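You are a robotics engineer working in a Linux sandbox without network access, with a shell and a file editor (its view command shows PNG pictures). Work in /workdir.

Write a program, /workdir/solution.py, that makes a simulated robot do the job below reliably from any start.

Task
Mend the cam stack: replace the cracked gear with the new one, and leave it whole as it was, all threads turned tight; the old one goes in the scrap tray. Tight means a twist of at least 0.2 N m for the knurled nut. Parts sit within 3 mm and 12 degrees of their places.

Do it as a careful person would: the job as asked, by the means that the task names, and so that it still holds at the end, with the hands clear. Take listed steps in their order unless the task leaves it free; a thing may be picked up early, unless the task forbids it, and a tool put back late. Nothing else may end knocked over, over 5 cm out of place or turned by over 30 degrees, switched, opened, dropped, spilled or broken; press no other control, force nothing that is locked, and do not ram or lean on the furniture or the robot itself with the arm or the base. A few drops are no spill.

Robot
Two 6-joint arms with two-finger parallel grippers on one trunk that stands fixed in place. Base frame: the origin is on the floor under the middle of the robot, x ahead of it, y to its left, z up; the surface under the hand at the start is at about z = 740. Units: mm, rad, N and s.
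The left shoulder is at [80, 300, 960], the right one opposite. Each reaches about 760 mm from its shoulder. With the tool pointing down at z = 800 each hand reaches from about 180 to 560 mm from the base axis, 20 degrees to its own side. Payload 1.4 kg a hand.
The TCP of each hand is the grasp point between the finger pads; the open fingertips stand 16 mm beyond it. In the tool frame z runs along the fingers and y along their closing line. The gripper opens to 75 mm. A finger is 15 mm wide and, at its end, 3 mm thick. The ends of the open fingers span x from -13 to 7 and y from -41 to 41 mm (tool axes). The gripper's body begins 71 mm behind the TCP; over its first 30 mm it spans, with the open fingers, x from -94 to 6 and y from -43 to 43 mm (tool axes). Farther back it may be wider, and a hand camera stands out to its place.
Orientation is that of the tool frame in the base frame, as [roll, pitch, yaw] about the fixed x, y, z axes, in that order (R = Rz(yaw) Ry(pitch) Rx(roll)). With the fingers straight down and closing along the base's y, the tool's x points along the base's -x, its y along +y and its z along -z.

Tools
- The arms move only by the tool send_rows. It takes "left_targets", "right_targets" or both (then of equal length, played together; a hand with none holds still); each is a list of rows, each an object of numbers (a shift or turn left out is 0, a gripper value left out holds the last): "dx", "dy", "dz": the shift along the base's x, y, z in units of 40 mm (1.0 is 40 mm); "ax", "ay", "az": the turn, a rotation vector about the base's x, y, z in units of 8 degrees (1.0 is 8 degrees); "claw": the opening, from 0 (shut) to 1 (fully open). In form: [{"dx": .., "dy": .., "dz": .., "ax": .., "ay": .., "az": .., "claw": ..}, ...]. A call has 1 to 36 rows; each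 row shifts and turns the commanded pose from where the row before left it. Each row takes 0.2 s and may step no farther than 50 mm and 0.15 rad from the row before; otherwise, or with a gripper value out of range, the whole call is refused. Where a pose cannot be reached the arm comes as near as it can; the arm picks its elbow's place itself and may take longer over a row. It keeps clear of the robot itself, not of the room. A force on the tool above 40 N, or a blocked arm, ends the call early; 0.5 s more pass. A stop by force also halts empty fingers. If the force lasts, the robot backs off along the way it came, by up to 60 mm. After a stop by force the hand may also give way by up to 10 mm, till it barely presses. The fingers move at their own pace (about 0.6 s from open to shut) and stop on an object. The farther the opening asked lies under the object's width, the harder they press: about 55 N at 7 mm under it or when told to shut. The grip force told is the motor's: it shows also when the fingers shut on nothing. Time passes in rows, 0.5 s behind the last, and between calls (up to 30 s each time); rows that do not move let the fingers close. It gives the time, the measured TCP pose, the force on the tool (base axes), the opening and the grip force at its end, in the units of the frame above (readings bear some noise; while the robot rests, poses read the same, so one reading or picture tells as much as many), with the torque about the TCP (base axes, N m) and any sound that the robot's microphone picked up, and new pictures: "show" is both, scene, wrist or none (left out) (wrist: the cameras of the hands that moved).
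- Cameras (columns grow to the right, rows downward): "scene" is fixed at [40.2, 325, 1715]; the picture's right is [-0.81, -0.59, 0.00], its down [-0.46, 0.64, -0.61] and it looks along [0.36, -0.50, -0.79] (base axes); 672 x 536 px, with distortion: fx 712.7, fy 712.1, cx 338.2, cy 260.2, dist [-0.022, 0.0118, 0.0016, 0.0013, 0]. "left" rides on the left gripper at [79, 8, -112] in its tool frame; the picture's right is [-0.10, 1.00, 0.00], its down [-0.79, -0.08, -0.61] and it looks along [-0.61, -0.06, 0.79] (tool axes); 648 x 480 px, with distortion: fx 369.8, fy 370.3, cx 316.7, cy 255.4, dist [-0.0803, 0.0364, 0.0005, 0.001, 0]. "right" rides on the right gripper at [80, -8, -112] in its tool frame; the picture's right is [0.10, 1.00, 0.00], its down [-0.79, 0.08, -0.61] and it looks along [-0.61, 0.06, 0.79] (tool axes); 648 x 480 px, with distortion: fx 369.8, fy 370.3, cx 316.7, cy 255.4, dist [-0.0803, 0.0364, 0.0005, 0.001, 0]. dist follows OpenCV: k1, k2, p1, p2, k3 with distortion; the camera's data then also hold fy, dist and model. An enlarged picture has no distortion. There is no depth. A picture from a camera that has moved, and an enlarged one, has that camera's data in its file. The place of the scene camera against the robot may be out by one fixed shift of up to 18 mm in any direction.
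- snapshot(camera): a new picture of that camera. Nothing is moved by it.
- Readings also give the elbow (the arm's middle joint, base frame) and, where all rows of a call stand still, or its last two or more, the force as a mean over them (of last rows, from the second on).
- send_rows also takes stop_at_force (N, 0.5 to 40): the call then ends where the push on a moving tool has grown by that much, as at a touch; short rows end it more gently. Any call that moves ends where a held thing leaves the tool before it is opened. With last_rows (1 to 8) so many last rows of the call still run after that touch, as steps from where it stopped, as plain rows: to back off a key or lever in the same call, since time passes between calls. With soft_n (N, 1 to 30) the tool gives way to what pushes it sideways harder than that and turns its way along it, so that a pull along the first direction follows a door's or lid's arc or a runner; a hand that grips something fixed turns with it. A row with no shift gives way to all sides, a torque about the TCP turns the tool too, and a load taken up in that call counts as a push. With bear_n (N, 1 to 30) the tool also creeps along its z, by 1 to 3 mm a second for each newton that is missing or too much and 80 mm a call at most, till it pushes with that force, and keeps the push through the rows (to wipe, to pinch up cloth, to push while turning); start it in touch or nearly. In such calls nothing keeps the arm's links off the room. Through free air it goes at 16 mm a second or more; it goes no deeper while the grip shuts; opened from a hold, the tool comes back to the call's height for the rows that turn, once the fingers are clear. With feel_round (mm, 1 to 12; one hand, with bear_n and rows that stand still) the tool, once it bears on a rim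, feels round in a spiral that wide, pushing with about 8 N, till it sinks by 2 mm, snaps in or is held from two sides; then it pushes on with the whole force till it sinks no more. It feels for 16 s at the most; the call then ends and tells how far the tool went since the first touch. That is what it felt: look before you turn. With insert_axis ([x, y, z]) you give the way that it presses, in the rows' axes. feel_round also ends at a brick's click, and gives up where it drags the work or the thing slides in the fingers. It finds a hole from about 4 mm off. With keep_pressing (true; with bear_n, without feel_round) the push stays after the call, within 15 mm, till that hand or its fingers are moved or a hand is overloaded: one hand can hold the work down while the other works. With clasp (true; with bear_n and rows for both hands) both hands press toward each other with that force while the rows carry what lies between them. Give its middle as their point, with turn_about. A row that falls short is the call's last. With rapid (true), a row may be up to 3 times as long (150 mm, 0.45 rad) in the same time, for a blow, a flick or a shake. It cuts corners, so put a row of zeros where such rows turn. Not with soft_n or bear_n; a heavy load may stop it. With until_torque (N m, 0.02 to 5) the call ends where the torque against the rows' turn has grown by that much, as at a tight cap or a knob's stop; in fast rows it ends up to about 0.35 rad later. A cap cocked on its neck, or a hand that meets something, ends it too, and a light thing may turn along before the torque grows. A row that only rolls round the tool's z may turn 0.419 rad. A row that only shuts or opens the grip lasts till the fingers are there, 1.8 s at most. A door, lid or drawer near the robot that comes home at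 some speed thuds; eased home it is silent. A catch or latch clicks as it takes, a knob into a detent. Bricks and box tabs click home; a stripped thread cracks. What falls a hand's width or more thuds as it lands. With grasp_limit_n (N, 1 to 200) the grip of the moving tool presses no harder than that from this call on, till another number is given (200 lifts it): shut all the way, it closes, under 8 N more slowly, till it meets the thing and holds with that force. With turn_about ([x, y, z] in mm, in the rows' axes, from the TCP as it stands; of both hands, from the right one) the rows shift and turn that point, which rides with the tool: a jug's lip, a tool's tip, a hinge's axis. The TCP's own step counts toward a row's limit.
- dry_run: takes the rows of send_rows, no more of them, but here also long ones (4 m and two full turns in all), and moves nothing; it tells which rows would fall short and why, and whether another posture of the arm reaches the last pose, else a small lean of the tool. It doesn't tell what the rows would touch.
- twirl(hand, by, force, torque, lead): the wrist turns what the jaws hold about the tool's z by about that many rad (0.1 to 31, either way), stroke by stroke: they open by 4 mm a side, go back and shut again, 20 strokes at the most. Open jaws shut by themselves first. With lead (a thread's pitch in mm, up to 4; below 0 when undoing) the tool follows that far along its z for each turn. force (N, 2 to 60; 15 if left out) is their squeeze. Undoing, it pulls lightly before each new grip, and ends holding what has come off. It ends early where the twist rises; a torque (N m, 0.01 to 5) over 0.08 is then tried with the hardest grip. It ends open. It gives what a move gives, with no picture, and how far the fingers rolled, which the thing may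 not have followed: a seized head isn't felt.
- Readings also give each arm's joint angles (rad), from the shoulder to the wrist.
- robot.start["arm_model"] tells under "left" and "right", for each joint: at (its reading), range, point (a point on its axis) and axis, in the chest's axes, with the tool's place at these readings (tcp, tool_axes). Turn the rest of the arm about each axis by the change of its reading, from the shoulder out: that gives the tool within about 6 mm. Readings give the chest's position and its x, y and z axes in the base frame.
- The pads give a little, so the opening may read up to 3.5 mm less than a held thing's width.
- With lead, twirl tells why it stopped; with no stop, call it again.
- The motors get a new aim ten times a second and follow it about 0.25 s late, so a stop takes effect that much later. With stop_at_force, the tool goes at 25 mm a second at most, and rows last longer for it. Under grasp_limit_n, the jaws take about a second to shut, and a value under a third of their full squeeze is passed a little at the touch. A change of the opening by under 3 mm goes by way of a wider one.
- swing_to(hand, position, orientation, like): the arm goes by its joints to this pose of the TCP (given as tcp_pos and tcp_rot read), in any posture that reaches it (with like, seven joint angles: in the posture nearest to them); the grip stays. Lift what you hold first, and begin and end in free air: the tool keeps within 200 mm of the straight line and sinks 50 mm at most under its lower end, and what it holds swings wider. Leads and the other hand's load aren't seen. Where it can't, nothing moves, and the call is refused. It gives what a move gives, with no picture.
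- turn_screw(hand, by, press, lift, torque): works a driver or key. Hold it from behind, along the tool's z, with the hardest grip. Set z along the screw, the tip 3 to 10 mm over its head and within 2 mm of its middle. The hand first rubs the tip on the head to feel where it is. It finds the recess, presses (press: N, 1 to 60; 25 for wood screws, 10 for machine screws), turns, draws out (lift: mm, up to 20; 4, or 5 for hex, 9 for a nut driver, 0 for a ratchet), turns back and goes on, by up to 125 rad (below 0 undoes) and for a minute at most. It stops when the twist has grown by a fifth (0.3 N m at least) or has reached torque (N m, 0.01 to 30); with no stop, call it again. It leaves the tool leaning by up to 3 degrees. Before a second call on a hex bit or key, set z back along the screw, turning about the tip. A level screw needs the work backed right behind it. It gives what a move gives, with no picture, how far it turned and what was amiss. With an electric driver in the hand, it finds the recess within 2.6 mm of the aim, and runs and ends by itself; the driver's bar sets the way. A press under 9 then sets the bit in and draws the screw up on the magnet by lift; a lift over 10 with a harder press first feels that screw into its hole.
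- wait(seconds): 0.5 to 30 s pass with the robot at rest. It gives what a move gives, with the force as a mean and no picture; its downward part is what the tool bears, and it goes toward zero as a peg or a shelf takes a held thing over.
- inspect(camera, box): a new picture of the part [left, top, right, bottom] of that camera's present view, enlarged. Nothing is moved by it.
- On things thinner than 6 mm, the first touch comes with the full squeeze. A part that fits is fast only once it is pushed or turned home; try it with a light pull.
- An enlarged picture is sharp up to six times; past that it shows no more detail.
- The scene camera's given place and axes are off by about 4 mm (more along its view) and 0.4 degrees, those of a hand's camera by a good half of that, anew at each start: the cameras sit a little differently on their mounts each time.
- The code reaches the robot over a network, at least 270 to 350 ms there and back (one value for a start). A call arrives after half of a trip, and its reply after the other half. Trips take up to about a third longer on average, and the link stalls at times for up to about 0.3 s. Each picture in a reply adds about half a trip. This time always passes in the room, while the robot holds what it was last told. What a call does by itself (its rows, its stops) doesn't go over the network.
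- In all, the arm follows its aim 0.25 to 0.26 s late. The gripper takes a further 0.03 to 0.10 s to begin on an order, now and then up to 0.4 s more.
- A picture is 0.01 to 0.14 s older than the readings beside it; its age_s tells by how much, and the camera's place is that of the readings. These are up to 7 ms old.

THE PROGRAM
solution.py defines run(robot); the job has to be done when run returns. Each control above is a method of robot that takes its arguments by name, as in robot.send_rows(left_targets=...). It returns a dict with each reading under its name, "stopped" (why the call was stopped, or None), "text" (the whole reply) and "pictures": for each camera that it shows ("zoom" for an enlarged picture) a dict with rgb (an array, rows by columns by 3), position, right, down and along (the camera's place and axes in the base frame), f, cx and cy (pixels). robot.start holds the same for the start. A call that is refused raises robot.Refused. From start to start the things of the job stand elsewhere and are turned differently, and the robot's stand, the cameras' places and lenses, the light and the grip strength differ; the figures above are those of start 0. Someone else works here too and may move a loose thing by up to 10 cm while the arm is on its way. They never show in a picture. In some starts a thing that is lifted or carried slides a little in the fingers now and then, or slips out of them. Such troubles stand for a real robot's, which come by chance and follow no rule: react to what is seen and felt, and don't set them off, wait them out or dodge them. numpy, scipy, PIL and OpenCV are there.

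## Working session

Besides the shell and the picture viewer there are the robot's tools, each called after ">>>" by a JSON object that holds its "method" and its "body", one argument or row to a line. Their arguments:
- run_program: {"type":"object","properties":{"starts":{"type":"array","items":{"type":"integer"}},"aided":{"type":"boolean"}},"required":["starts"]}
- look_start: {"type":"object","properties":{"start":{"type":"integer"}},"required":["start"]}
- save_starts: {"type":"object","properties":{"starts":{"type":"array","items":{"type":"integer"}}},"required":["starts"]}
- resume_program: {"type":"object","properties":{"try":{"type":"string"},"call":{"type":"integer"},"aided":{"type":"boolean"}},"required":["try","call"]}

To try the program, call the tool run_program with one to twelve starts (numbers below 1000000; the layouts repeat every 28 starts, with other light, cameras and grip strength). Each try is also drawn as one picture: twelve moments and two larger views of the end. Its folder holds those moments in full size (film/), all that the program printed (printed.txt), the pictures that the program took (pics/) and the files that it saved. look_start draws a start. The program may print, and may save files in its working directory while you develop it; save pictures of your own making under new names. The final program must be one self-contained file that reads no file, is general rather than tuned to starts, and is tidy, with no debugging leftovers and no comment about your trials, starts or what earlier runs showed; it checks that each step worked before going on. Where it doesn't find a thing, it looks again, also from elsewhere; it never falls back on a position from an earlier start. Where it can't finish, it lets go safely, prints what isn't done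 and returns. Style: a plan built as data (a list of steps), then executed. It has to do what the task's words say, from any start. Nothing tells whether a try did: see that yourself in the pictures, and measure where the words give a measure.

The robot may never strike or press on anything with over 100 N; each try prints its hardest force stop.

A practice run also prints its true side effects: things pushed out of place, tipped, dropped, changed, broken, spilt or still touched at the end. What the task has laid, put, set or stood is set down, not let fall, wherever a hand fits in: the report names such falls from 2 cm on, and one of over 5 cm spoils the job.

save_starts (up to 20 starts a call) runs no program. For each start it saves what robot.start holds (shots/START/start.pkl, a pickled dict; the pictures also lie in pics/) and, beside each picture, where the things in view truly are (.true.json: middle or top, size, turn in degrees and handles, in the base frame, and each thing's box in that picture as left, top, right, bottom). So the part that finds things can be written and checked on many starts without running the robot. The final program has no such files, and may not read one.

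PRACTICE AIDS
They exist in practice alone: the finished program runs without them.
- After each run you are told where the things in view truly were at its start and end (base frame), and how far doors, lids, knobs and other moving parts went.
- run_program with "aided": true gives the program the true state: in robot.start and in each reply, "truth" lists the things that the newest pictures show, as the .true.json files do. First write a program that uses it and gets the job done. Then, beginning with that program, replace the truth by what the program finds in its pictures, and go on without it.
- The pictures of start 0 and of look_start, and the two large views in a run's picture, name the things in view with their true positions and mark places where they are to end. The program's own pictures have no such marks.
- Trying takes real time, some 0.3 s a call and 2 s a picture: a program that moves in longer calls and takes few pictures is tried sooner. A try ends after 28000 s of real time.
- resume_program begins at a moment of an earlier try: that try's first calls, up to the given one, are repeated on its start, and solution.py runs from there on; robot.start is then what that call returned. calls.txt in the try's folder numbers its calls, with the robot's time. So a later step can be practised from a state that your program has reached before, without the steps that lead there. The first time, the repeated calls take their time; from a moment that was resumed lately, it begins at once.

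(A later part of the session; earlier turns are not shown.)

>>> {"method": "run_program", "body": {
  "starts": [29,30,32,33,35,36,39,43,46,48,50,55],
  "aided": true
}}

```text
start 29: the program ran to its end; ended at 1146 s after 687 calls; force stops 0; side effects: none; picture: runs/018_start29/film.png
truly, at the start (base frame, mm): new gear middle [535.0, -254.0, 748.0], turned -25.0 degrees; pattern cam middle [464.0, -130.0, 795.0], turned -90.0 degrees; pattern cam middle [464.0, -131.0, 805.0], turned -90.0 degrees; pattern cam middle [464.0, -130.0, 815.0], turned -90.0 degrees; pattern cam middle [464.0, -130.0, 825.0], turned -90.0 degrees; pattern cam middle [464.0, -130.0, 835.0], turned -90.0 degrees; pattern cam middle [464.0, -131.0, 845.0], turned -90.0 degrees; pressure plate middle [464.0, -130.0, 854.0], turned -90.0 degrees; knurled nut middle [464.0, -130.0, 865.0], turned -90.0 degrees; cracked gear middle [464.0, -130.0, 782.0], turned -90.0 degrees; scrap top [427.0, 23.0, 744.0], turned -14.0 degrees; top end bell middle [449.0, 250.0, 764.0], turned -90.0 degrees; thick washer middle [419.0, 143.0, 744.0], turned -90.0 degrees; thick washer middle [474.0, 143.0, 744.0], turned -90.0 degrees; thumb nut middle [549.0, 310.0, 747.0], turned -90.0 degrees; thumb nut middle [549.0, 250.0, 747.0], turned -90.0 degrees
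truly, at the end (base frame, mm): new gear middle [464.0, -130.0, 782.0], turned -90.0 degrees; pattern cam middle [464.0, -130.0, 795.0], turned -91.0 degrees; pattern cam middle [464.0, -131.0, 805.0], turned -91.0 degrees; pattern cam middle [464.0, -130.0, 815.0], turned -91.0 degrees; pattern cam middle [465.0, -130.0, 825.0], turned -90.0 degrees; pattern cam middle [465.0, -130.0, 835.0], turned -90.0 degrees; pattern cam middle [464.0, -130.0, 845.0], turned -73.0 degrees; pressure plate middle [464.0, -130.0, 854.0], turned -77.0 degrees; knurled nut middle [464.0, -130.0, 865.0], turned -159.0 degrees; cracked gear middle [428.0, 20.0, 752.0], turned -89.0 degrees; scrap top [426.0, 21.0, 744.0], turned -15.0 degrees; top end bell middle [449.0, 250.0, 764.0], turned -90.0 degrees; scrap tray middle [426.0, 21.0, 751.0], turned -15.0 degrees; thick washer middle [419.0, 143.0, 744.0], turned -90.0 degrees; thick washer middle [474.0, 143.0, 744.0], turned -90.0 degrees; thumb nut middle [549.0, 310.0, 747.0], turned -90.0 degrees
TIGHT 159 -111 -108 -97 -92 -92 -92 -92 -91 xyz 0,0,865 0,0,854 0,-2,845 0,0,835
straighten the cams: stopped in row 12 (right hand): the held thing left the tool; the commanded pose is now the measured one
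straighten the cams: stopped in row 12 (right hand): the held thing left the tool; the commanded pose is now the measured one
straighten the cams: stopped in row 11 (right hand): the held thing left the tool; the commanded pose is now the measured one
straighten the cams: stopped in row 15 (right hand): the held thing left the tool; the commanded pose is now the measured one
straighten the cams: stopped in row 12 (right hand): the held thing left the tool; the commanded pose is now the measured one
Not done: straighten the cams; clear the hand
END t 1146 wall 1820

start 30: the program ran to its end; ended at 62 s after 33 calls; force stops 0; side effects: none; picture: runs/018_start30/film.png
truly, at the start (base frame, mm): new gear middle [569.0, -164.0, 748.0], turned 24.0 degrees; pattern cam middle [464.0, -80.0, 795.0], turned -90.0 degrees; pattern cam middle [464.0, -81.0, 805.0], turned -90.0 degrees; pattern cam middle [464.0, -80.0, 815.0], turned -90.0 degrees; pattern cam middle [464.0, -80.0, 825.0], turned -90.0 degrees; pattern cam middle [464.0, -80.0, 835.0], turned -90.0 degrees; pattern cam middle [464.0, -81.0, 845.0], turned -90.0 degrees; pressure plate middle [464.0, -80.0, 854.0], turned -90.0 degrees; knurled nut middle [464.0, -80.0, 865.0], turned -90.0 degrees; cracked gear middle [464.0, -80.0, 782.0], turned -90.0 degrees; scrap top [514.0, 73.0, 744.0], turned -97.0 degrees; top end bell middle [449.0, 300.0, 764.0], turned -90.0 degrees; thick washer middle [419.0, 193.0, 744.0], turned -90.0 degrees; thick washer middle [474.0, 193.0, 744.0], turned -90.0 degrees; thumb nut middle [549.0, 300.0, 747.0], turned -90.0 degrees; thumb nut middle [549.0, 360.0, 747.0], turned -90.0 degrees
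truly, at the end (base frame, mm): new gear middle [569.0, -164.0, 748.0], turned 24.0 degrees; pattern cam middle [464.0, -80.0, 795.0], turned -90.0 degrees; pattern cam middle [464.0, -81.0, 805.0], turned -90.0 degrees; pattern cam middle [464.0, -80.0, 815.0], turned -90.0 degrees; pattern cam middle [464.0, -80.0, 825.0], turned -90.0 degrees; pattern cam middle [464.0, -80.0, 835.0], turned -90.0 degrees; pattern cam middle [464.0, -81.0, 845.0], turned -90.0 degrees; pressure plate middle [464.0, -80.0, 854.0], turned -90.0 degrees; knurled nut middle [464.0, -80.0, 865.0], turned -93.0 degrees; cracked gear middle [464.0, -80.0, 782.0], turned -90.0 degrees; scrap top [514.0, 73.0, 744.0], turned -97.0 degrees; top end bell middle [449.0, 300.0, 764.0], turned -90.0 degrees; thick washer middle [419.0, 193.0, 744.0], turned -90.0 degrees; thick washer middle [474.0, 193.0, 744.0], turned -90.0 degrees; scrap tray middle [514.0, 73.0, 751.0], turned -97.0 degrees; thumb nut middle [549.0, 300.0, 747.0], turned -90.0 degrees
find the new gear: stopped in row 13 (right hand): the arm was blocked (hand on something outside); the commanded pose is now the measured one
find the new gear: stopped in row 11 (right hand): the arm was blocked (hand on something outside); the commanded pose is now the measured one
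find the new gear: stopped in row 11 (right hand): the arm was blocked (hand on something outside); the commanded pose is now the measured one
find the new gear: stopped in row 11 (right hand): the arm was blocked (hand on something outside); the commanded pose is now the measured one
find the new gear: stopped in row 11 (right hand): the arm was blocked (hand on something outside); the commanded pose is now the measured one
Not done: find the new gear; find the scrap tray; unscrew the nut; set the nut aside; set the pressure plate aside; set cam 6 aside; set cam 5 aside; set cam 4 aside; set cam 3 aside; set cam 2 aside; set cam 1 aside; scrap the cracked gear; fit the new gear; fit cam 1; fit cam 2; fit cam 3; fit cam 4; fit cam 5; fit cam 6; fit the pressure plate; put the nut on; tighten the nut; straighten the cams; clear the hand
END t 62 wall 196

start 32: the program ran to its end; ended at 184 s after 119 calls; force stops 0; side effects: none; picture: runs/018_start32/film.png
truly, at the start (base frame, mm): new gear middle [402.0, 39.0, 748.0], turned 121.0 degrees; pattern cam middle [464.0, -80.0, 795.0], turned -90.0 degrees; pattern cam middle [464.0, -81.0, 805.0], turned -90.0 degrees; pattern cam middle [464.0, -80.0, 815.0], turned -90.0 degrees; pattern cam middle [464.0, -80.0, 825.0], turned -90.0 degrees; pattern cam middle [464.0, -80.0, 835.0], turned -90.0 degrees; pattern cam middle [464.0, -81.0, 845.0], turned -90.0 degrees; pressure plate middle [464.0, -80.0, 854.0], turned -90.0 degrees; knurled nut middle [464.0, -80.0, 865.0], turned -90.0 degrees; cracked gear middle [464.0, -80.0, 782.0], turned -90.0 degrees; scrap top [577.0, 101.0, 744.0], turned -83.0 degrees; top end bell middle [449.0, 300.0, 764.0], turned -90.0 degrees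; thick washer middle [419.0, 193.0, 744.0], turned -90.0 degrees; thick washer middle [474.0, 193.0, 744.0], turned -90.0 degrees; thumb nut middle [549.0, 300.0, 747.0], turned -90.0 degrees; brush cartridge middle [549.0, 240.0, 750.0], turned -90.0 degrees
truly, at the end (base frame, mm): new gear middle [402.0, 39.0, 748.0], turned 121.0 degrees; pattern cam middle [464.0, -80.0, 795.0], turned -90.0 degrees; pattern cam middle [464.0, -82.0, 805.0], turned -90.0 degrees; pattern cam middle [464.0, -80.0, 815.0], turned -90.0 degrees; pattern cam middle [464.0, -80.0, 825.0], turned -90.0 degrees; pattern cam middle [464.0, -80.0, 835.0], turned -90.0 degrees; pattern cam middle [464.0, -81.0, 845.0], turned -90.0 degrees; pressure plate middle [464.0, -80.0, 854.0], turned -90.0 degrees; knurled nut middle [464.0, -80.0, 865.0], turned -90.0 degrees; cracked gear middle [464.0, -80.0, 782.0], turned -90.0 degrees; scrap top [577.0, 101.0, 744.0], turned -83.0 degrees; top end bell middle [449.0, 300.0, 764.0], turned -90.0 degrees; thick washer middle [419.0, 193.0, 744.0], turned -90.0 degrees; thick washer middle [474.0, 193.0, 744.0], turned -90.0 degrees; thumb nut middle [549.0, 300.0, 747.0], turned -90.0 degrees; brush cartridge middle [549.0, 240.0, 750.0], turned -90.0 degrees
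find the scrap tray: the scrap tray is nowhere to be seen
find the scrap tray: the scrap tray is nowhere to be seen
find the scrap tray: the scrap tray is nowhere to be seen
find the scrap tray: the scrap tray is nowhere to be seen
find the scrap tray: the scrap tray is nowhere to be seen
Not done: find the scrap tray; unscrew the nut; set the nut aside; set the pressure plate aside; set cam 6 aside; set cam 5 aside; set cam 4 aside; set cam 3 aside; set cam 2 aside; set cam 1 aside; scrap the cracked gear; fit the new gear; fit cam 1; fit cam 2; fit cam 3; fit cam 4; fit cam 5; fit cam 6; fit the pressure plate; put the nut on; tighten the nut; straighten the cams; clear the hand
END t 184 wall 264

start 33: the program ran to its end; ended at 948 s after 582 calls; force stops 0; side effects: none; picture: runs/018_start33/film.png
truly, at the start (base frame, mm): new gear middle [316.0, 49.0, 748.0], turned 124.0 degrees; pattern cam middle [464.0, -80.0, 795.0], turned -90.0 degrees; pattern cam middle [464.0, -81.0, 805.0], turned -90.0 degrees; pattern cam middle [464.0, -80.0, 815.0], turned -90.0 degrees; pattern cam middle [464.0, -80.0, 825.0], turned -90.0 degrees; pattern cam middle [464.0, -80.0, 835.0], turned -90.0 degrees; pattern cam middle [464.0, -81.0, 845.0], turned -90.0 degrees; pressure plate middle [464.0, -80.0, 854.0], turned -90.0 degrees; knurled nut middle [464.0, -80.0, 865.0], turned -90.0 degrees; cracked gear middle [464.0, -80.0, 782.0], turned -90.0 degrees; scrap top [532.0, 90.0, 744.0], turned -116.0 degrees; top end bell middle [449.0, 300.0, 764.0], turned -90.0 degrees; thick washer middle [419.0, 193.0, 744.0], turned -90.0 degrees; thick washer middle [474.0, 193.0, 744.0], turned -90.0 degrees; thumb nut middle [549.0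, 300.0, 747.0], turned -90.0 degrees; brush cartridge middle [549.0, 240.0, 750.0], turned -90.0 degrees
truly, at the end (base frame, mm): new gear middle [464.0, -80.0, 782.0], turned -90.0 degrees; pattern cam middle [464.0, -81.0, 795.0], turned -90.0 degrees; pattern cam middle [464.0, -82.0, 805.0], turned -91.0 degrees; pattern cam middle [464.0, -80.0, 815.0], turned -90.0 degrees; pattern cam middle [464.0, -80.0, 825.0], turned -90.0 degrees; pattern cam middle [464.0, -80.0, 835.0], turned -91.0 degrees; pattern cam middle [464.0, -81.0, 845.0], turned -90.0 degrees; pressure plate middle [464.0, -80.0, 854.0], turned -83.0 degrees; knurled nut middle [464.0, -80.0, 865.0], turned -127.0 degrees; cracked gear middle [531.0, 88.0, 752.0], turned -69.0 degrees; scrap top [532.0, 90.0, 744.0], turned -116.0 degrees; top end bell middle [449.0, 300.0, 764.0], turned -90.0 degrees; thick washer middle [419.0, 193.0, 744.0], turned -90.0 degrees; thick washer middle [474.0, 193.0, 744.0], turned -90.0 degrees; thumb nut middle [549.0, 300.0, 747.0], turned -90.0 degrees; brush cartridge middle [549.0, 240.0, 750.0], turned -90.0 degrees
TIGHT -127 -83 -90 -91 -90 -90 -91 -90 -90 xyz 0,0,865 0,0,854 0,-1,845 0,0,835
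STRAIGHT -127 -83 -90 -91 -90 -90 -91 -90 -90 xyz 0,0,865 0,0,854 0,-1,845 0,0,835
The cam stack is mended.
END t 948 wall 1485

start 35: the program ran to its end; ended at 197 s after 119 calls; force stops 0; side effects: none; picture: runs/018_start35/film.png
truly, at the start (base frame, mm): new gear middle [343.0, -22.0, 748.0], turned -28.0 degrees; pattern cam middle [464.0, -80.0, 795.0], turned -90.0 degrees; pattern cam middle [464.0, -81.0, 805.0], turned -90.0 degrees; pattern cam middle [464.0, -80.0, 815.0], turned -90.0 degrees; pattern cam middle [464.0, -80.0, 825.0], turned -90.0 degrees; pattern cam middle [464.0, -80.0, 835.0], turned -90.0 degrees; pattern cam middle [464.0, -81.0, 845.0], turned -90.0 degrees; pressure plate middle [464.0, -80.0, 854.0], turned -90.0 degrees; knurled nut middle [464.0, -80.0, 865.0], turned -90.0 degrees; cracked gear middle [464.0, -80.0, 782.0], turned -90.0 degrees; scrap top [611.0, 47.0, 744.0], turned -60.0 degrees; top end bell middle [449.0, 300.0, 764.0], turned -90.0 degrees; thick washer middle [419.0, 193.0, 744.0], turned -90.0 degrees; thick washer middle [474.0, 193.0, 744.0], turned -90.0 degrees; thumb nut middle [549.0, 300.0, 747.0], turned -90.0 degrees; brush cartridge middle [549.0, 240.0, 750.0], turned -90.0 degrees
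truly, at the end (base frame, mm): new gear middle [343.0, -22.0, 748.0], turned -28.0 degrees; pattern cam middle [464.0, -80.0, 795.0], turned -90.0 degrees; pattern cam middle [464.0, -81.0, 805.0], turned -90.0 degrees; pattern cam middle [464.0, -80.0, 815.0], turned -90.0 degrees; pattern cam middle [464.0, -80.0, 825.0], turned -90.0 degrees; pattern cam middle [464.0, -80.0, 835.0], turned -90.0 degrees; pattern cam middle [464.0, -81.0, 845.0], turned -91.0 degrees; pressure plate middle [464.0, -80.0, 854.0], turned -91.0 degrees; knurled nut middle [464.0, -80.0, 865.0], turned -91.0 degrees; cracked gear middle [464.0, -80.0, 782.0], turned -90.0 degrees; scrap top [611.0, 47.0, 744.0], turned -60.0 degrees; top end bell middle [449.0, 300.0, 764.0], turned -90.0 degrees; thick washer middle [419.0, 193.0, 744.0], turned -90.0 degrees; thick washer middle [474.0, 193.0, 744.0], turned -90.0 degrees; thumb nut middle [549.0, 300.0, 747.0], turned -90.0 degrees; brush cartridge middle [549.0, 240.0, 750.0], turned -90.0 degrees
find the scrap tray: the scrap tray is nowhere to be seen
find the scrap tray: the scrap tray is nowhere to be seen
find the scrap tray: the scrap tray is nowhere to be seen
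find the scrap tray: the scrap tray is nowhere to be seen
find the scrap tray: the scrap tray is nowhere to be seen
Not done: find the scrap tray; unscrew the nut; set the nut aside; set the pressure plate aside; set cam 6 aside; set cam 5 aside; set cam 4 aside; set cam 3 aside; set cam 2 aside; set cam 1 aside; scrap the cracked gear; fit the new gear; fit cam 1; fit cam 2; fit cam 3; fit cam 4; fit cam 5; fit cam 6; fit the pressure plate; put the nut on; tighten the nut; straighten the cams; clear the hand
END t 197 wall 271

start 36: the program ran to its end; ended at 46 s after 30 calls; force stops 0; side effects: none; picture: runs/018_start36/film.png
truly, at the start (base frame, mm): new gear middle [420.0, 129.0, 748.0], turned 112.0 degrees; pattern cam middle [464.0, -80.0, 795.0], turned -90.0 degrees; pattern cam middle [464.0, -81.0, 805.0], turned -90.0 degrees; pattern cam middle [464.0, -80.0, 815.0], turned -90.0 degrees; pattern cam middle [464.0, -80.0, 825.0], turned -90.0 degrees; pattern cam middle [464.0, -80.0, 835.0], turned -90.0 degrees; pattern cam middle [464.0, -81.0, 845.0], turned -90.0 degrees; pressure plate middle [464.0, -80.0, 854.0], turned -90.0 degrees; knurled nut middle [464.0, -80.0, 865.0], turned -90.0 degrees; cracked gear middle [464.0, -80.0, 782.0], turned -90.0 degrees; scrap top [568.0, 81.0, 744.0], turned -98.0 degrees; thick washer middle [419.0, 193.0, 744.0], turned -90.0 degrees; thick washer middle [474.0, 193.0, 744.0], turned -90.0 degrees; top end bell middle [449.0, 300.0, 764.0], turned -90.0 degrees; brush cartridge middle [549.0, 185.0, 750.0], turned -90.0 degrees; brush cartridge middle [549.0, 240.0, 750.0], turned -90.0 degrees
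truly, at the end (base frame, mm): new gear middle [420.0, 129.0, 748.0], turned 112.0 degrees; pattern cam middle [464.0, -80.0, 795.0], turned -90.0 degrees; pattern cam middle [464.0, -81.0, 805.0], turned -90.0 degrees; pattern cam middle [464.0, -80.0, 815.0], turned -90.0 degrees; pattern cam middle [464.0, -80.0, 825.0], turned -90.0 degrees; pattern cam middle [464.0, -80.0, 835.0], turned -90.0 degrees; pattern cam middle [464.0, -81.0, 845.0], turned -90.0 degrees; pressure plate middle [464.0, -80.0, 854.0], turned -90.0 degrees; knurled nut middle [464.0, -80.0, 865.0], turned -90.0 degrees; cracked gear middle [464.0, -80.0, 782.0], turned -90.0 degrees; scrap top [568.0, 81.0, 744.0], turned -98.0 degrees; thick washer middle [419.0, 193.0, 744.0], turned -90.0 degrees; thick washer middle [474.0, 193.0, 744.0], turned -90.0 degrees; top end bell middle [449.0, 300.0, 764.0], turned -90.0 degrees; scrap tray middle [568.0, 81.0, 751.0], turned -98.0 degrees; brush cartridge middle [549.0, 185.0, 750.0], turned -90.0 degrees
!!!!! OUT OF REACH time: 23.8
left_tcp_pos: [249.2, 111.3, 1031.9]
left_tcp_rot: [-3.133, 0.002, 3.14]
left_ft_force: [-0.1, 0.9, -1.1]
left_torque: [0.0, -0.03, 0.03]
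left_finger_gap: 75.0
left_grip_force: 0.0
left_joint angles: [0.677, 0.119, 0.0, 1.492, 1.524, 1.566, 0.675]
left_elbow: [98.8, 268.6, 1221.2]
right_t
find the new gear: right hand out of reach, approached as far as the arm can
!!!!! OUT OF REACH time: 27.9
left_tcp_pos: [249.2, 111.3, 1031.9]
left_tcp_rot: [-3.133, 0.002, 3.14]
left_ft_force: [0.2, 0.2, 0.5]
left_torque: [0.03, 0.02, -0.01]
left_finger_gap: 75.0
left_grip_force: 0.1
left_joint angles: [0.677, 0.119, 0.0, 1.492, 1.524, 1.566, 0.675]
left_elbow: [98.8, 268.6, 1221.2]
right_tc
find the new gear: right hand out of reach, approached as far as the arm can
!!!!! OUT OF REACH time: 32.3
left_tcp_pos: [249.2, 111.3, 1031.9]
left_tcp_rot: [-3.133, 0.002, 3.14]
left_ft_force: [0.7, 0.4, 0.4]
left_torque: [0.03, -0.02, -0.01]
left_finger_gap: 75.0
left_grip_force: 0.0
left_joint angles: [0.677, 0.119, 0.0, 1.492, 1.524, 1.566, 0.675]
left_elbow: [98.8, 268.6, 1221.2]
right_t
find the new gear: right hand out of reach, approached as far as the arm can
!!!!! OUT OF REACH time: 36.5
left_tcp_pos: [249.2, 111.3, 1031.9]
left_tcp_rot: [-3.133, 0.002, 3.14]
left_ft_force: [0.1, 0.2, 0.3]
left_torque: [0.01, 0.01, 0.0]
left_finger_gap: 75.0
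left_grip_force: 0.0
left_joint angles: [0.677, 0.119, 0.0, 1.492, 1.524, 1.566, 0.675]
left_elbow: [98.8, 268.6, 1221.2]
right_tcp_
find the new gear: right hand out of reach, approached as far as the arm can
!!!!! OUT OF REACH time: 40.6
left_tcp_pos: [249.2, 111.3, 1031.9]
left_tcp_rot: [-3.133, 0.002, 3.14]
left_ft_force: [0.3, 0.1, 0.8]
left_torque: [-0.02, -0.01, 0.01]
left_finger_gap: 75.0
left_grip_force: 0.1
left_joint angles: [0.677, 0.119, 0.0, 1.492, 1.524, 1.566, 0.675]
left_elbow: [98.8, 268.6, 1221.2]
right_t
find the new gear: right hand out of reach, approached as far as the arm can
Not done: find the new gear; find the scrap tray; unscrew the nut; set the nut aside; set the pressure plate aside; set cam 6 aside; set cam 5 aside; set cam 4 aside; set cam 3 aside; set cam 2 aside; set cam 1 aside; scrap the cracked gear; fit the new gear; fit cam 1; fit cam 2; fit cam 3; fit cam 4; fit cam 5; fit cam 6; fit the pressure plate; put the nut on; tighten the nut; straighten the cams; clear the hand
END t 46 wall 81

start 39: the program ran to its end; ended at 902 s after 525 calls; force stops 0; side effects: none; picture: runs/018_start39/film.png
truly, at the start (base frame, mm): new gear middle [318.0, -30.0, 748.0], turned 38.0 degrees; pattern cam middle [464.0, -80.0, 795.0], turned -90.0 degrees; pattern cam middle [464.0, -81.0, 805.0], turned -90.0 degrees; pattern cam middle [464.0, -80.0, 815.0], turned -90.0 degrees; pattern cam middle [464.0, -80.0, 825.0], turned -90.0 degrees; pattern cam middle [464.0, -80.0, 835.0], turned -90.0 degrees; pattern cam middle [464.0, -81.0, 845.0], turned -90.0 degrees; pressure plate middle [464.0, -80.0, 854.0], turned -90.0 degrees; knurled nut middle [464.0, -80.0, 865.0], turned -90.0 degrees; cracked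 gear middle [464.0, -80.0, 782.0], turned -90.0 degrees; scrap top [413.0, 93.0, 744.0], turned 178.0 degrees; top end bell middle [449.0, 300.0, 764.0], turned -90.0 degrees; thick washer middle [419.0, 193.0, 744.0], turned -90.0 degrees; thick washer middle [474.0, 193.0, 744.0], turned -90.0 degrees; scrap tray middle [413.0, 93.0, 751.0], turned 178.0 degrees; thumb nut middle [549.0, 300.0, 747.0], turned -90.0 degrees
truly, at the end (base frame, mm): new gear middle [464.0, -80.0, 782.0], turned -90.0 degrees; pattern cam middle [464.0, -80.0, 795.0], turned -90.0 degrees; pattern cam middle [465.0, -81.0, 805.0], turned -90.0 degrees; pattern cam middle [464.0, -80.0, 815.0], turned -90.0 degrees; pattern cam middle [465.0, -80.0, 825.0], turned -90.0 degrees; pattern cam middle [465.0, -80.0, 835.0], turned -94.0 degrees; pattern cam middle [464.0, -81.0, 845.0], turned -87.0 degrees; pressure plate middle [464.0, -80.0, 854.0], turned -76.0 degrees; knurled nut middle [464.0, -80.0, 865.0], turned -66.0 degrees; cracked gear middle [418.0, 92.0, 752.0], turned -89.0 degrees; scrap top [412.0, 91.0, 744.0], turned 177.0 degrees; top end bell middle [449.0, 300.0, 764.0], turned -90.0 degrees; scrap tray middle [412.0, 91.0, 751.0], turned 177.0 degrees; thick washer middle [419.0, 193.0, 744.0], turned -90.0 degrees; thick washer middle [474.0, 193.0, 744.0], turned -90.0 degrees; thumb nut middle [549.0, 300.0, 747.0], turned -90.0 degrees
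TIGHT -66 -76 -87 -94 -90 -90 -90 -90 -90 xyz 0,0,865 0,0,854 0,-1,845 1,0,835
STRAIGHT -66 -76 -87 -94 -90 -90 -90 -90 -90 xyz 0,0,865 0,0,854 0,-1,845 1,0,835
The cam stack is mended.
END t 901 wall 1408

start 43: the program ran to its end; ended at 984 s after 574 calls; force stops 0; side effects: none; picture: runs/018_start43/film.png
truly, at the start (base frame, mm): new gear middle [438.0, -90.0, 748.0], turned 112.0 degrees; pattern cam middle [514.0, -180.0, 795.0], turned -90.0 degrees; pattern cam middle [514.0, -181.0, 805.0], turned -90.0 degrees; pattern cam middle [514.0, -180.0, 815.0], turned -90.0 degrees; pattern cam middle [514.0, -180.0, 825.0], turned -90.0 degrees; pattern cam middle [514.0, -180.0, 835.0], turned -90.0 degrees; pattern cam middle [514.0, -181.0, 845.0], turned -90.0 degrees; pressure plate middle [514.0, -180.0, 854.0], turned -90.0 degrees; knurled nut middle [514.0, -180.0, 865.0], turned -90.0 degrees; cracked gear middle [514.0, -180.0, 782.0], turned -90.0 degrees; scrap top [555.0, -33.0, 744.0], turned -78.0 degrees; top end bell middle [499.0, 200.0, 764.0], turned -90.0 degrees; thick washer middle [469.0, 93.0, 744.0], turned -90.0 degrees; studded end bell middle [474.0, 515.0, 800.0], turned -90.0 degrees; thumb nut middle [599.0, 260.0, 747.0], turned -90.0 degrees; thick washer middle [524.0, 93.0, 744.0], turned -90.0 degrees
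truly, at the end (base frame, mm): new gear middle [514.0, -180.0, 782.0], turned -90.0 degrees; pattern cam middle [514.0, -181.0, 795.0], turned -90.0 degrees; pattern cam middle [514.0, -182.0, 805.0], turned -90.0 degrees; pattern cam middle [514.0, -180.0, 815.0], turned -90.0 degrees; pattern cam middle [514.0, -180.0, 825.0], turned -90.0 degrees; pattern cam middle [514.0, -180.0, 835.0], turned -90.0 degrees; pattern cam middle [514.0, -181.0, 845.0], turned -90.0 degrees; pressure plate middle [514.0, -180.0, 854.0], turned -79.0 degrees; knurled nut middle [514.0, -180.0, 865.0], turned -71.0 degrees; cracked gear middle [555.0, -33.0, 752.0], turned -89.0 degrees; scrap top [555.0, -33.0, 744.0], turned -78.0 degrees; top end bell middle [499.0, 200.0, 764.0], turned -90.0 degrees; scrap tray middle [555.0, -33.0, 751.0], turned -78.0 degrees; thick washer middle [469.0, 93.0, 744.0], turned -90.0 degrees; studded end bell middle [474.0, 515.0, 800.0], turned -90.0 degrees; thumb nut middle [599.0, 260.0, 747.0], turned -90.0 degrees
set cam 6 aside: the fingers came to the wrong height on the orange cam
TIGHT -71 -79 -90 -90 -90 -90 -90 -90 -90 xyz 0,0,865 0,0,854 0,-1,845 0,0,835
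STRAIGHT -71 -79 -90 -90 -90 -90 -90 -90 -90 xyz 0,0,865 0,0,854 0,-1,845 0,0,835
The cam stack is mended.
END t 984 wall 1496

start 46: the program ran to its end; ended at 954 s after 570 calls; force stops 0; side effects: none; picture: runs/018_start46/film.png
truly, at the start (base frame, mm): new gear middle [448.0, -305.0, 748.0], turned 161.0 degrees; pattern cam middle [464.0, -180.0, 795.0], turned -90.0 degrees; pattern cam middle [464.0, -181.0, 805.0], turned -90.0 degrees; pattern cam middle [464.0, -180.0, 815.0], turned -90.0 degrees; pattern cam middle [464.0, -180.0, 825.0], turned -90.0 degrees; pattern cam middle [464.0, -180.0, 835.0], turned -90.0 degrees; pattern cam middle [464.0, -181.0, 845.0], turned -90.0 degrees; pressure plate middle [464.0, -180.0, 854.0], turned -90.0 degrees; knurled nut middle [464.0, -180.0, 865.0], turned -90.0 degrees; cracked gear middle [464.0, -180.0, 782.0], turned -90.0 degrees; scrap top [568.0, -23.0, 744.0], turned -97.0 degrees; top end bell middle [449.0, 200.0, 764.0], turned -90.0 degrees; studded end bell middle [424.0, 515.0, 800.0], turned -90.0 degrees; thick washer middle [419.0, 93.0, 744.0], turned -90.0 degrees; thumb nut middle [549.0, 260.0, 747.0], turned -90.0 degrees; thumb nut middle [549.0, 200.0, 747.0], turned -90.0 degrees
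truly, at the end (base frame, mm): new gear middle [464.0, -180.0, 782.0], turned -90.0 degrees; pattern cam middle [464.0, -180.0, 795.0], turned -90.0 degrees; pattern cam middle [464.0, -181.0, 805.0], turned -90.0 degrees; pattern cam middle [464.0, -180.0, 815.0], turned -89.0 degrees; pattern cam middle [464.0, -180.0, 825.0], turned -89.0 degrees; pattern cam middle [464.0, -180.0, 835.0], turned -90.0 degrees; pattern cam middle [464.0, -181.0, 845.0], turned -90.0 degrees; pressure plate middle [464.0, -180.0, 854.0], turned -80.0 degrees; knurled nut middle [464.0, -180.0, 865.0], turned -96.0 degrees; cracked gear middle [569.0, -25.0, 752.0], turned -90.0 degrees; scrap top [568.0, -23.0, 744.0], turned -97.0 degrees; top end bell middle [449.0, 200.0, 764.0], turned -90.0 degrees; studded end bell middle [424.0, 515.0, 800.0], turned -90.0 degrees; thick washer middle [419.0, 93.0, 744.0], turned -90.0 degrees; thumb nut middle [549.0, 260.0, 747.0], turned -90.0 degrees; thumb nut middle [549.0, 200.0, 747.0], turned -90.0 degrees
TIGHT -96 -80 -90 -90 -89 -89 -90 -90 -90 xyz 0,0,865 0,0,854 0,-1,845 0,0,835
STRAIGHT -96 -80 -90 -90 -89 -89 -90 -90 -90 xyz 0,0,865 0,0,854 0,-1,845 0,0,835
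The cam stack is mended.
END t 954 wall 1520

start 48: the program ran to its end; ended at 341 s after 193 calls; force stops 0; side effects: none; picture: runs/018_start48/film.png
truly, at the start (base frame, mm): new gear middle [432.0, 106.0, 748.0], turned -1.0 degrees; pattern cam middle [464.0, -80.0, 795.0], turned -90.0 degrees; pattern cam middle [464.0, -81.0, 805.0], turned -90.0 degrees; pattern cam middle [464.0, -80.0, 815.0], turned -90.0 degrees; pattern cam middle [464.0, -80.0, 825.0], turned -90.0 degrees; pattern cam middle [464.0, -80.0, 835.0], turned -90.0 degrees; pattern cam middle [464.0, -81.0, 845.0], turned -90.0 degrees; pressure plate middle [464.0, -80.0, 854.0], turned -90.0 degrees; knurled nut middle [464.0, -80.0, 865.0], turned -90.0 degrees; cracked gear middle [464.0, -80.0, 782.0], turned -90.0 degrees; scrap top [348.0, -114.0, 744.0], turned -88.0 degrees; scrap tray middle [348.0, -114.0, 751.0], turned -88.0 degrees; top end bell middle [449.0, 300.0, 764.0], turned -90.0 degrees; thick washer middle [419.0, 193.0, 744.0], turned -90.0 degrees; thick washer middle [474.0, 193.0, 744.0], turned -90.0 degrees; thumb nut middle [549.0, 300.0, 747.0], turned -90.0 degrees
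truly, at the end (base frame, mm): new gear middle [432.0, 106.0, 748.0], turned -1.0 degrees; pattern cam middle [464.0, -80.0, 795.0], turned -89.0 degrees; pattern cam middle [464.0, -82.0, 805.0], turned -89.0 degrees; pattern cam middle [464.0, -80.0, 815.0], turned -89.0 degrees; pattern cam middle [465.0, -80.0, 825.0], turned -82.0 degrees; pattern cam middle [464.0, -80.0, 835.0], turned -82.0 degrees; pattern cam middle [465.0, -81.0, 845.0], turned -82.0 degrees; pressure plate middle [464.0, -80.0, 854.0], turned -78.0 degrees; knurled nut middle [402.0, -270.0, 753.0], turned -144.0 degrees; cracked gear middle [464.0, -80.0, 782.0], turned -89.0 degrees; scrap top [348.0, -114.0, 744.0], turned -88.0 degrees; scrap tray middle [348.0, -114.0, 751.0], turned -88.0 degrees; top end bell middle [449.0, 300.0, 764.0], turned -90.0 degrees; thick washer middle [419.0, 193.0, 744.0], turned -90.0 degrees; thick washer middle [474.0, 193.0, 744.0], turned -90.0 degrees; thumb nut middle [549.0, 300.0, 747.0], turned -90.0 degrees
find the scrap tray: the scrap tray is nowhere to be seen
set the nut aside: the knurled nut slipped from the fingers
set the nut aside: the knurled nut is nowhere to be seen
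set the nut aside: the knurled nut is nowhere to be seen
set the nut aside: the knurled nut is nowhere to be seen
set the nut aside: the knurled nut is nowhere to be seen
Not done: set the nut aside; set the pressure plate aside; set cam 6 aside; set cam 5 aside; set cam 4 aside; set cam 3 aside; set cam 2 aside; set cam 1 aside; scrap the cracked gear; fit the new gear; fit cam 1; fit cam 2; fit cam 3; fit cam 4; fit cam 5; fit cam 6; fit the pressure plate; put the nut on; tighten the nut; straighten the cams; clear the hand
END t 340 wall 630

start 50: the program ran to its end; ended at 438 s after 241 calls; force stops 0; side effects: none; picture: runs/018_start50/film.png
truly, at the start (base frame, mm): new gear middle [599.0, -154.0, 748.0], turned 32.0 degrees; pattern cam middle [464.0, -180.0, 795.0], turned -90.0 degrees; pattern cam middle [464.0, -181.0, 805.0], turned -90.0 degrees; pattern cam middle [464.0, -180.0, 815.0], turned -90.0 degrees; pattern cam middle [464.0, -180.0, 825.0], turned -90.0 degrees; pattern cam middle [464.0, -180.0, 835.0], turned -90.0 degrees; pattern cam middle [464.0, -181.0, 845.0], turned -90.0 degrees; pressure plate middle [464.0, -180.0, 854.0], turned -90.0 degrees; knurled nut middle [464.0, -180.0, 865.0], turned -90.0 degrees; cracked gear middle [464.0, -180.0, 782.0], turned -90.0 degrees; scrap top [502.0, -13.0, 744.0], turned 57.0 degrees; top end bell middle [449.0, 200.0, 764.0], turned -90.0 degrees; thick washer middle [419.0, 93.0, 744.0], turned -90.0 degrees; studded end bell middle [424.0, 515.0, 800.0], turned -90.0 degrees; thumb nut middle [549.0, 260.0, 747.0], turned -90.0 degrees; thumb nut middle [549.0, 200.0, 747.0], turned -90.0 degrees
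truly, at the end (base frame, mm): new gear middle [599.0, -154.0, 748.0], turned 32.0 degrees; pattern cam middle [532.0, -292.0, 745.0], turned -89.0 degrees; pattern cam middle [328.0, -224.0, 745.0], turned -92.0 degrees; pattern cam middle [463.0, -359.0, 745.0], turned -89.0 degrees; pattern cam middle [328.0, -358.0, 745.0], turned -91.0 degrees; pattern cam middle [465.0, -290.0, 745.0], turned -92.0 degrees; pattern cam middle [328.0, -293.0, 745.0], turned -92.0 degrees; pressure plate middle [396.0, -359.0, 744.0], turned -79.0 degrees; knurled nut middle [395.0, -289.0, 747.0], turned -174.0 degrees; cracked gear middle [502.0, -16.0, 752.0], turned -89.0 degrees; scrap top [502.0, -13.0, 744.0], turned 57.0 degrees; top end bell middle [449.0, 200.0, 764.0], turned -90.0 degrees; scrap tray middle [502.0, -13.0, 751.0], turned 57.0 degrees; thick washer middle [419.0, 93.0, 744.0], turned -90.0 degrees; studded end bell middle [424.0, 515.0, 800.0], turned -90.0 degrees; thumb nut middle [549.0, 260.0, 747.0], turned -90.0 degrees
fit the new gear: the hand cannot get at the new gear
fit the new gear: the hand cannot get at the new gear
fit the new gear: the hand cannot get at the new gear
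fit the new gear: the hand cannot get at the new gear
fit the new gear: the hand cannot get at the new gear
Not done: fit the new gear; fit cam 1; fit cam 2; fit cam 3; fit cam 4; fit cam 5; fit cam 6; fit the pressure plate; put the nut on; tighten the nut; straighten the cams; clear the hand
END t 437 wall 759

start 55: the program ran to its end; ended at 956 s after 561 calls; force stops 0; side effects: none; picture: runs/018_start55/film.png
truly, at the start (base frame, mm): new gear middle [417.0, -6.0, 748.0], turned 169.0 degrees; pattern cam middle [464.0, -130.0, 795.0], turned -90.0 degrees; pattern cam middle [464.0, -131.0, 805.0], turned -90.0 degrees; pattern cam middle [464.0, -130.0, 815.0], turned -90.0 degrees; pattern cam middle [464.0, -130.0, 825.0], turned -90.0 degrees; pattern cam middle [464.0, -130.0, 835.0], turned -90.0 degrees; pattern cam middle [464.0, -131.0, 845.0], turned -90.0 degrees; pressure plate middle [464.0, -130.0, 854.0], turned -90.0 degrees; knurled nut middle [464.0, -130.0, 865.0], turned -90.0 degrees; cracked gear middle [464.0, -130.0, 782.0], turned -90.0 degrees; scrap top [603.0, -73.0, 744.0], turned 90.0 degrees; top end bell middle [449.0, 250.0, 764.0], turned -90.0 degrees; thick washer middle [419.0, 143.0, 744.0], turned -90.0 degrees; thick washer middle [474.0, 143.0, 744.0], turned -90.0 degrees; thumb nut middle [549.0, 310.0, 747.0], turned -90.0 degrees; thumb nut middle [549.0, 250.0, 747.0], turned -90.0 degrees
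truly, at the end (base frame, mm): new gear middle [464.0, -130.0, 782.0], turned -90.0 degrees; pattern cam middle [464.0, -130.0, 795.0], turned -90.0 degrees; pattern cam middle [464.0, -131.0, 805.0], turned -90.0 degrees; pattern cam middle [464.0, -130.0, 815.0], turned -90.0 degrees; pattern cam middle [464.0, -130.0, 825.0], turned -90.0 degrees; pattern cam middle [464.0, -130.0, 835.0], turned -90.0 degrees; pattern cam middle [464.0, -131.0, 845.0], turned -90.0 degrees; pressure plate middle [464.0, -130.0, 854.0], turned -79.0 degrees; knurled nut middle [464.0, -130.0, 865.0], turned -102.0 degrees; cracked gear middle [604.0, -74.0, 752.0], turned -94.0 degrees; scrap top [603.0, -73.0, 744.0], turned 90.0 degrees; top end bell middle [449.0, 250.0, 764.0], turned -90.0 degrees; thick washer middle [419.0, 143.0, 744.0], turned -90.0 degrees; thick washer middle [474.0, 143.0, 744.0], turned -90.0 degrees; thumb nut middle [549.0, 310.0, 747.0], turned -90.0 degrees; scrap tray middle [603.0, -73.0, 751.0], turned 90.0 degrees
set cam 6 aside: the fingers came to the wrong height on the orange cam
TIGHT -102 -79 -90 -90 -90 -90 -90 -90 -90 xyz 0,0,865 0,0,854 0,-1,845 0,0,835
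STRAIGHT -102 -79 -90 -90 -90 -90 -90 -90 -90 xyz 0,0,865 0,0,854 0,-1,845 0,0,835
The cam stack is mended.
END t 956 wall 1459
```

```bash
cd /workdir && for s in 30 36; do echo "== $s"; grep -a -A14 "=== 1 find" runs/018_start$s/out.txt | cut -c1-230; done; echo == 32; grep -a -A22 "=== 2 find" runs/018_start32/out.txt | cut -c1-200;  echo == 48; grep -a -A200 "=== 4 set" runs/018_start48/out.txt | cut -c1-220 | head -60
```

```text
== 30
=== 1 find the new gear  call 13 t 19 wall 29
  14 look
       learn base y [-0.1 -0.1  1. ] [-0.6 -1.4] n 65 share 0.84 tip moved [-0.   0.1 -0.1] 
     wide new gear [ 86.9 242.  756. ] [   0.    0. -108.] 0.32
  15 t25 send n16   -> tip [-38.9  48.2 864. ] h 15.7 lean 4.8 lead [ -7.9  -0.2 -12.4] gap 74.9 F [1. 1. 1.] Mz 0.08 
  16 t27 send n4   -> tip [-54.4  48.  830.9] h 15.1 lean 7.3 lead [-2.3 -0.3 -6.6] gap 74.9 F [2. 2. 1.] Mz 0.05 
  17 look
       learn base y [-3.1 -0.1  1.6] [-0.  -0.2] n 133 share 0.92 tip moved [ 2.5 -0.  -1.4] 
     wide new gear [105.9 -83.5 756. ] [ 0.  0. 96.] 0.52
  18 t32 send n13 claw 75  -> tip [-33.2  57.4 867.4] h 6.9 lean 21.4 lead [0. 0. 0.] gap 74.9 F [-6. -1.  0.] Mz 0.06 stopped in row 13 (right hand): the arm was blocked (hand on something outside); the commanded pose is now the 
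find the new gear: stopped in row 13 (right hand): the arm was blocked (hand on something outside); the commanded pose is now the measured one
  19 t33 send n2 claw 68  -> tip [-31.6  52.7 864.3] h 7.1 lean 18.7 lead [0.  2.5 3.2] gap 67.7 F [2. 1. 0.] Mz -0.01 
  20 look
       learn base y [ 1.6 -2.7  0. ] [-0.6 -0.3] n 131 share 0.93 tip moved [-1.   2.1  0.4] 
     wide new gear [105.3 -83.2 756. ] [   0.    0. -120.] 0.64
== 36
=== 1 find the new gear  call 13 t 19 wall 39
  14 look
       learn base y [-0.  -0.2  1.2] [-0.3 -1.1] n 69 share 0.86 tip moved [-0.   0.1 -0.2] 
     wide new gear [-44.  206.1 756. ] [   0.    0. -156.] 0.81
!!!!! OUT OF REACH time: 23.8
left_tcp_pos: [249.2, 111.3, 1031.9]
left_tcp_rot: [-3.133, 0.002, 3.14]
left_ft_force: [-0.1, 0.9, -1.1]
left_torque: [0.0, -0.03, 0.03]
left_finger_gap: 75.0
left_grip_force: 0.0
left_joint angles: [0.677, 0.119, 0.0, 1.492, 1.524, 1.566, 0.675]
left_elbow: [98.8, 268.6, 1221.2]
right_t
  15 t24 send n19 claw 75  -> tip [-20.5 106.  847.3] h 46.1 lean 17.9 lead [0. 0. 0.] gap 75.0 F [-1. -2.  0.] Mz 0.01 right hand out of reach, approached as far as the arm can
== 32
=== 2 find the scrap tray  call 17 t 27 wall 45
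  18 look
       learn base y [-0.4  0.5 -0.5] [-1.1 -0.2] n 77 share 0.93 tip moved [ 0.9 -1.1 -0.5] 
     wide scrap tray [111.6 180.5 762. ] [  0.   0. -84.] 0.80
  19 t33 send n11   -> tip [-48.6  50.8 854.5] h 15.3 lean 5.9 lead [-0.7 -0.5 -2.7] gap 74.7 F [3. 4. 1.] Mz 0.01 
  20 t35 send n5   -> tip [-52.6  44.1 836. ] h 15.4 lean 7.9 lead [ 1.1  0.3 -2.4] gap 74.7 F [-6. -4. -1.] Mz -0.06 
  21 look
       learn base y [-4.2 -1.8 -0.7] [-0.3  0.1] n 131 share 0.91 tip moved [3.  1.2 0.7] 
     wide scrap tray [ 12.7  15.1 762. ] [0. 0. 0.] 0.00
  22 t39 send n9   -> tip [-99.6  89.6 956. ] h 15.0 lean 9.5 lead [ 0.3 -1.   1.5] gap 74.7 F [1. 2. 2.] Mz 0.02 
  23 t40 send n3   -> tip [-101.1   88.2  928.5] h 15.2 lean 9.7 lead [1.4 0.8 3. ] gap 74.7 F [2. 1. 1.] Mz 0.03 
  24 look
       learn base y [ 0.6 -0.6  2.3] [ 0.7 -0.5] n 115 share 0.85 tip moved [-1.   0.5 -1.1] 
     wide scrap tray [ 10.2  16.1 762. ] [0. 0. 0.] 0.00
  25 t43 send n5   -> tip [-199.6   89.6  928.5] h 15.3 lean 9.2 lead [-0.3  0.2  1.9] gap 74.7 F [ 2.  2. -0.] Mz 0.01 
  26 t44 send n2   -> tip [-199.8   90.4  930.9] h 14.7 lean 10.5 lead [-0.4 -0.2  1. ] gap 74.7 F [1. 1. 1.] Mz 0.00 
  27 look
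       learn base y [-1.4 -1.7  1.3] [ 0.9 -0.4] n 82 share 0.77 tip moved [-0.2  1.   0.1] 
     wide scrap tray [ -8.7  -0.9 762. ] [  0.   0. -84.] 0.00
  28 t48 send n11   -> tip [  10.4 -189.1  932.4] h -15.1 lean 10.4 lead [-0.3  1.2 -1.9] gap 74.7 F [3. 1. 1.] Mz -0.01 
  29 t50 send n2   -> tip [   9.8 -188.7  929. ] h -15.0 lean 10.0 lead [-0.7 -0.3 -3.5] gap 74.7 F [-0.  0.  0.] Mz -0.01 
  30 look
       learn base y [ 1.9 -1.2  0.5] [ 1.3 -1. ] n 33 share 0.62 tip moved [-1.1  1.4 -0.5] 
== 48
=== 4 set the nut aside  call 101 t 203 wall 353
  102 t209 send n26   -> tip [ -44.5 -191.5  894.9] h -34.5 lean 8.0 lead [1.  0.1 3.2] gap 25.0 F [2. 1. 0.] Mz 0.01 
  103 t212 send n6   -> tip [ -42.  -193.2  786.9] h -35.0 lean 8.8 lead [-0.8 -0.  -2. ] gap 25.0 F [-3.  1.  1.] Mz 0.03 
  104 look
     knurled nut held spot 0.63 n 271 share 0.89 [ -41.3 -193.6  795.4] [  0.2  -0.2 117.5] d [0.1 0.1 0.1] TRUE off [ 1.7  1.5 -1.1] yaw -144 tilt 0
       learn base y [-1.4  1.9 -2. ] [-0.4  0.4] n 43 share 0.95 tip moved [ 0.5 -1.4  0.7] 
     free [ -68. -178.] True
  105 t214 send n3   -> tip [ -69.8 -182.1  787.4] h -35.2 lean 8.2 lead [0.6 2.8 2.5] gap 25.0 F [ 1.  0. -1.] Mz 0.02 
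  106 t215 send n2   -> tip [ -69.2 -176.9  772.4] h -35.2 lean 9.2 lead [-0.9  1.6 -1.8] gap 16.6 F [-3. -1.  1.] Mz 0.05 
  107 t216 send n5   -> tip [ -69.8 -176.9  771.7] h -35.1 lean 9.1 lead [0. 0. 0.] gap 0.2 F [ 0. -1. -0.] Mz -0.01 stopped in row 1 (right hand): the held thing left the tool; the commanded pose is now the measured one
set the nut aside: the knurled nut slipped from the fingers
  108 t218 send n2 claw 68  -> tip [ -70.3 -176.9  771.6] h -35.2 lean 9.0 lead [ 0.6 -0.3  0.1] gap 68.0 F [-0. -1. -0.] Mz 0.00 
  109 look
       learn base y [ 1.6 -0.2  0.3] [-0.9  0.3] n 49 share 0.90 tip moved [-2.   0.  -0.5] 
     wide knurled nut [ -62.  -190.4  755. ] [0. 0. 0.] 0.45
  110 t221 send n8 claw 75  -> tip [ -27.4 -186.6  791. ] h 0.3 lean 10.3 lead [ 1.3 -0.1 -0.9] gap 74.8 F [-3.  1.  0.] Mz -0.04 
  111 t222 send n2   -> tip [ -25.5 -187.8  784.9] h 0.2 lean 10.0 lead [ 2.2 -0.6 -1.2] gap 74.8 F [-0.  0.  1.] Mz -0.01 
  112 look
       learn base y [-2.3  0.6 -0.6] [-0.   0.9] n 69 share 0.83 tip moved [ 0.9 -0.9  0.9] 
     knurled nut rest spot 0.33 n 89 share 0.32 NONE at [ -62.  -190.4  755. ] [0. 0. 0.]
  113 t225 send n6   -> tip [ -99.2 -189.9  929.7] h -15.0 lean 9.8 lead [-0.9 -0.2 -0.1] gap 74.8 F [ 1. -1.  0.] Mz 0.00 
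  114 t226 send n2   -> tip [ -98.4 -190.   930.7] h -14.9 lean 10.2 lead [-0.6 -0.2 -0.8] gap 74.8 F [ 2. -0. -0.] Mz 0.02 
  115 look
       learn base y [-1.8 -1.7 -0.8] [-0.5 -0.2] n 129 share 0.91 tip moved [0.6 0.7 0.6] 
     wide knurled nut [-112.9  -81.   755. ] [0. 0. 0.] 0.01
  116 t229 send n5   -> tip [-198.  -190.1  931. ] h -15.2 lean 10.0 lead [-2.2 -0.5 -1.4] gap 74.8 F [1. 0. 1.] Mz 0.01 
  117 t230 send n2   -> tip [-200.5 -190.1  929.7] h -15.1 lean 9.9 lead [-0.9 -0.2 -1.1] gap 74.8 F [ 2. -1.  1.] Mz 0.02 
  118 look
       learn base y [-0.6 -1.7  1.4] [-0.6 -0.9] n 125 share 0.88 tip moved [0.2 0.4 0.3] 
     wide knurled nut [ -52.3 -191.4  755. ] [0. 0. 0.] 0.02
  119 t233 send n8   -> tip [   8.8 -187.6  930.3] h -14.8 lean 10.3 lead [ 0.9 -1.6 -0.6] gap 74.8 F [-3. -0. -2.] Mz -0.03 
  120 t234 send n2   -> tip [  10.6 -190.9  930.2] h -14.9 lean 9.9 lead [ 0.3 -0.7 -0.8] gap 74.8 F [-1.  0. -0.] Mz -0.04 
  121 look
       learn base y [ 1.5 -1.9  0.1] [ 0.8 -0.6] n 34 share 0.62 tip moved [-0.5  1.6 -0.3] 
     wide knurled nut [ 243.4 -228.8  755. ] [0. 0. 0.] 0.31
  122 t238 send n10   -> tip [-97.3  88.6 932. ] h 14.4 lean 10.3 lead [-0.7 -0.1 -1.9] gap 74.8 F [-1. -2. -1.] Mz -0.01 
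  123 t239 send n2   -> tip [-99.2  89.9 930.2] h 15.1 lean 10.0 lead [-1.4 -0.3 -2.1] gap 74.8 F [-1. -2. -0.] Mz -0.03 
  124 look
       learn base y [-0.5  1.4  1.3] [ 1.1 -0. ] n 125 share 0.88 tip moved [-0.1 -0.8 -0.6] 
     wide knurled nut [ 73.  254.5 755. ] [0. 0. 0.] 0.03
  125 t241 send n5   -> tip [-199.1   91.6  930.1] h 14.9 lean 9.7 lead [-0.9 -1.1  0.5] gap 74.8 F [4. 4. 1.] Mz 0.05 
  126 t242 send n2   -> tip [-199.7   90.3  929.6] h 15.3 lean 9.8 lead [-1.4 -1.6  0.8] gap 74.8 F [1. 0. 1.] Mz -0.03 
  127 look
       learn base y [-0.6  1.6  1.8] [ 1.5 -1. ] n 113 share 0.90 tip moved [ 0.1 -1.  -0.4] 
     wide knurled nut [ 71.2 261.4 755. ] [0. 0. 0.] 0.22
  128 t246 send n8   -> tip [-47.1  51.1 852.7] h 15.5 lean 5.6 lead [-0.3 -0.9 -0.2] gap 74.8 F [-4. -1. -1.] Mz -0.04 
  129 t248 send n5   -> tip [-50.   47.  837.7] h 15.4 lean 7.7 lead [ 0.4 -1.7 -2.6] gap 74.8 F [-7. -6. -0.] Mz -0.01 
  130 look
       learn base y [-1.7  0.6  0.3] [0.6 0.1] n 130 share 0.90 tip moved [ 1.1 -0.5  0.2] 
     wide knurled nut [-112.8    7.2  755. ] [0. 0. 0.] 0.01
set the nut aside: the knurled nut is nowhere to be seen
  131 t250 send n2 claw 68  -> tip [-48.3  46.7 837.4] h 15.4 lean 7.6 lead [-0.1 -1.9 -2. ] gap 69.0 F [-2. -2.  0.] Mz -0.05 
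  132 look
       learn base y [-0.4  0.2  0.7] [0.6 0.1] n 133 share 0.91 tip moved [ 0.1 -0.1 -0.2] 
     wide knurled nut [-112.5    7.2  755. ] [0. 0. 0.] 0.01
  133 t254 send n13   -> tip [ -99.8 -188.6  957.2] h -14.9 lean 9.4 lead [-0.8 -0.6  0.9] gap 69.0 F [ 2. -0.  2.] Mz 0.01 
  134 t255 send n3   -> tip [ -99.7 -189.7  931.9] h -15.0 lean 10.1 lead [-1.  -0.9 -1. ] gap 69.0 F [0. 0. 0.] Mz 0.00 
  135 look
       learn base y [-2.6 -1.5 -0.6] [-0.5 -0.1] n 122 share 0.88 tip moved [0.9 0.5 0.7] 
     wide knurled nut [ -61.1 -189.2  755. ] [0. 0. 0.] 0.34
```

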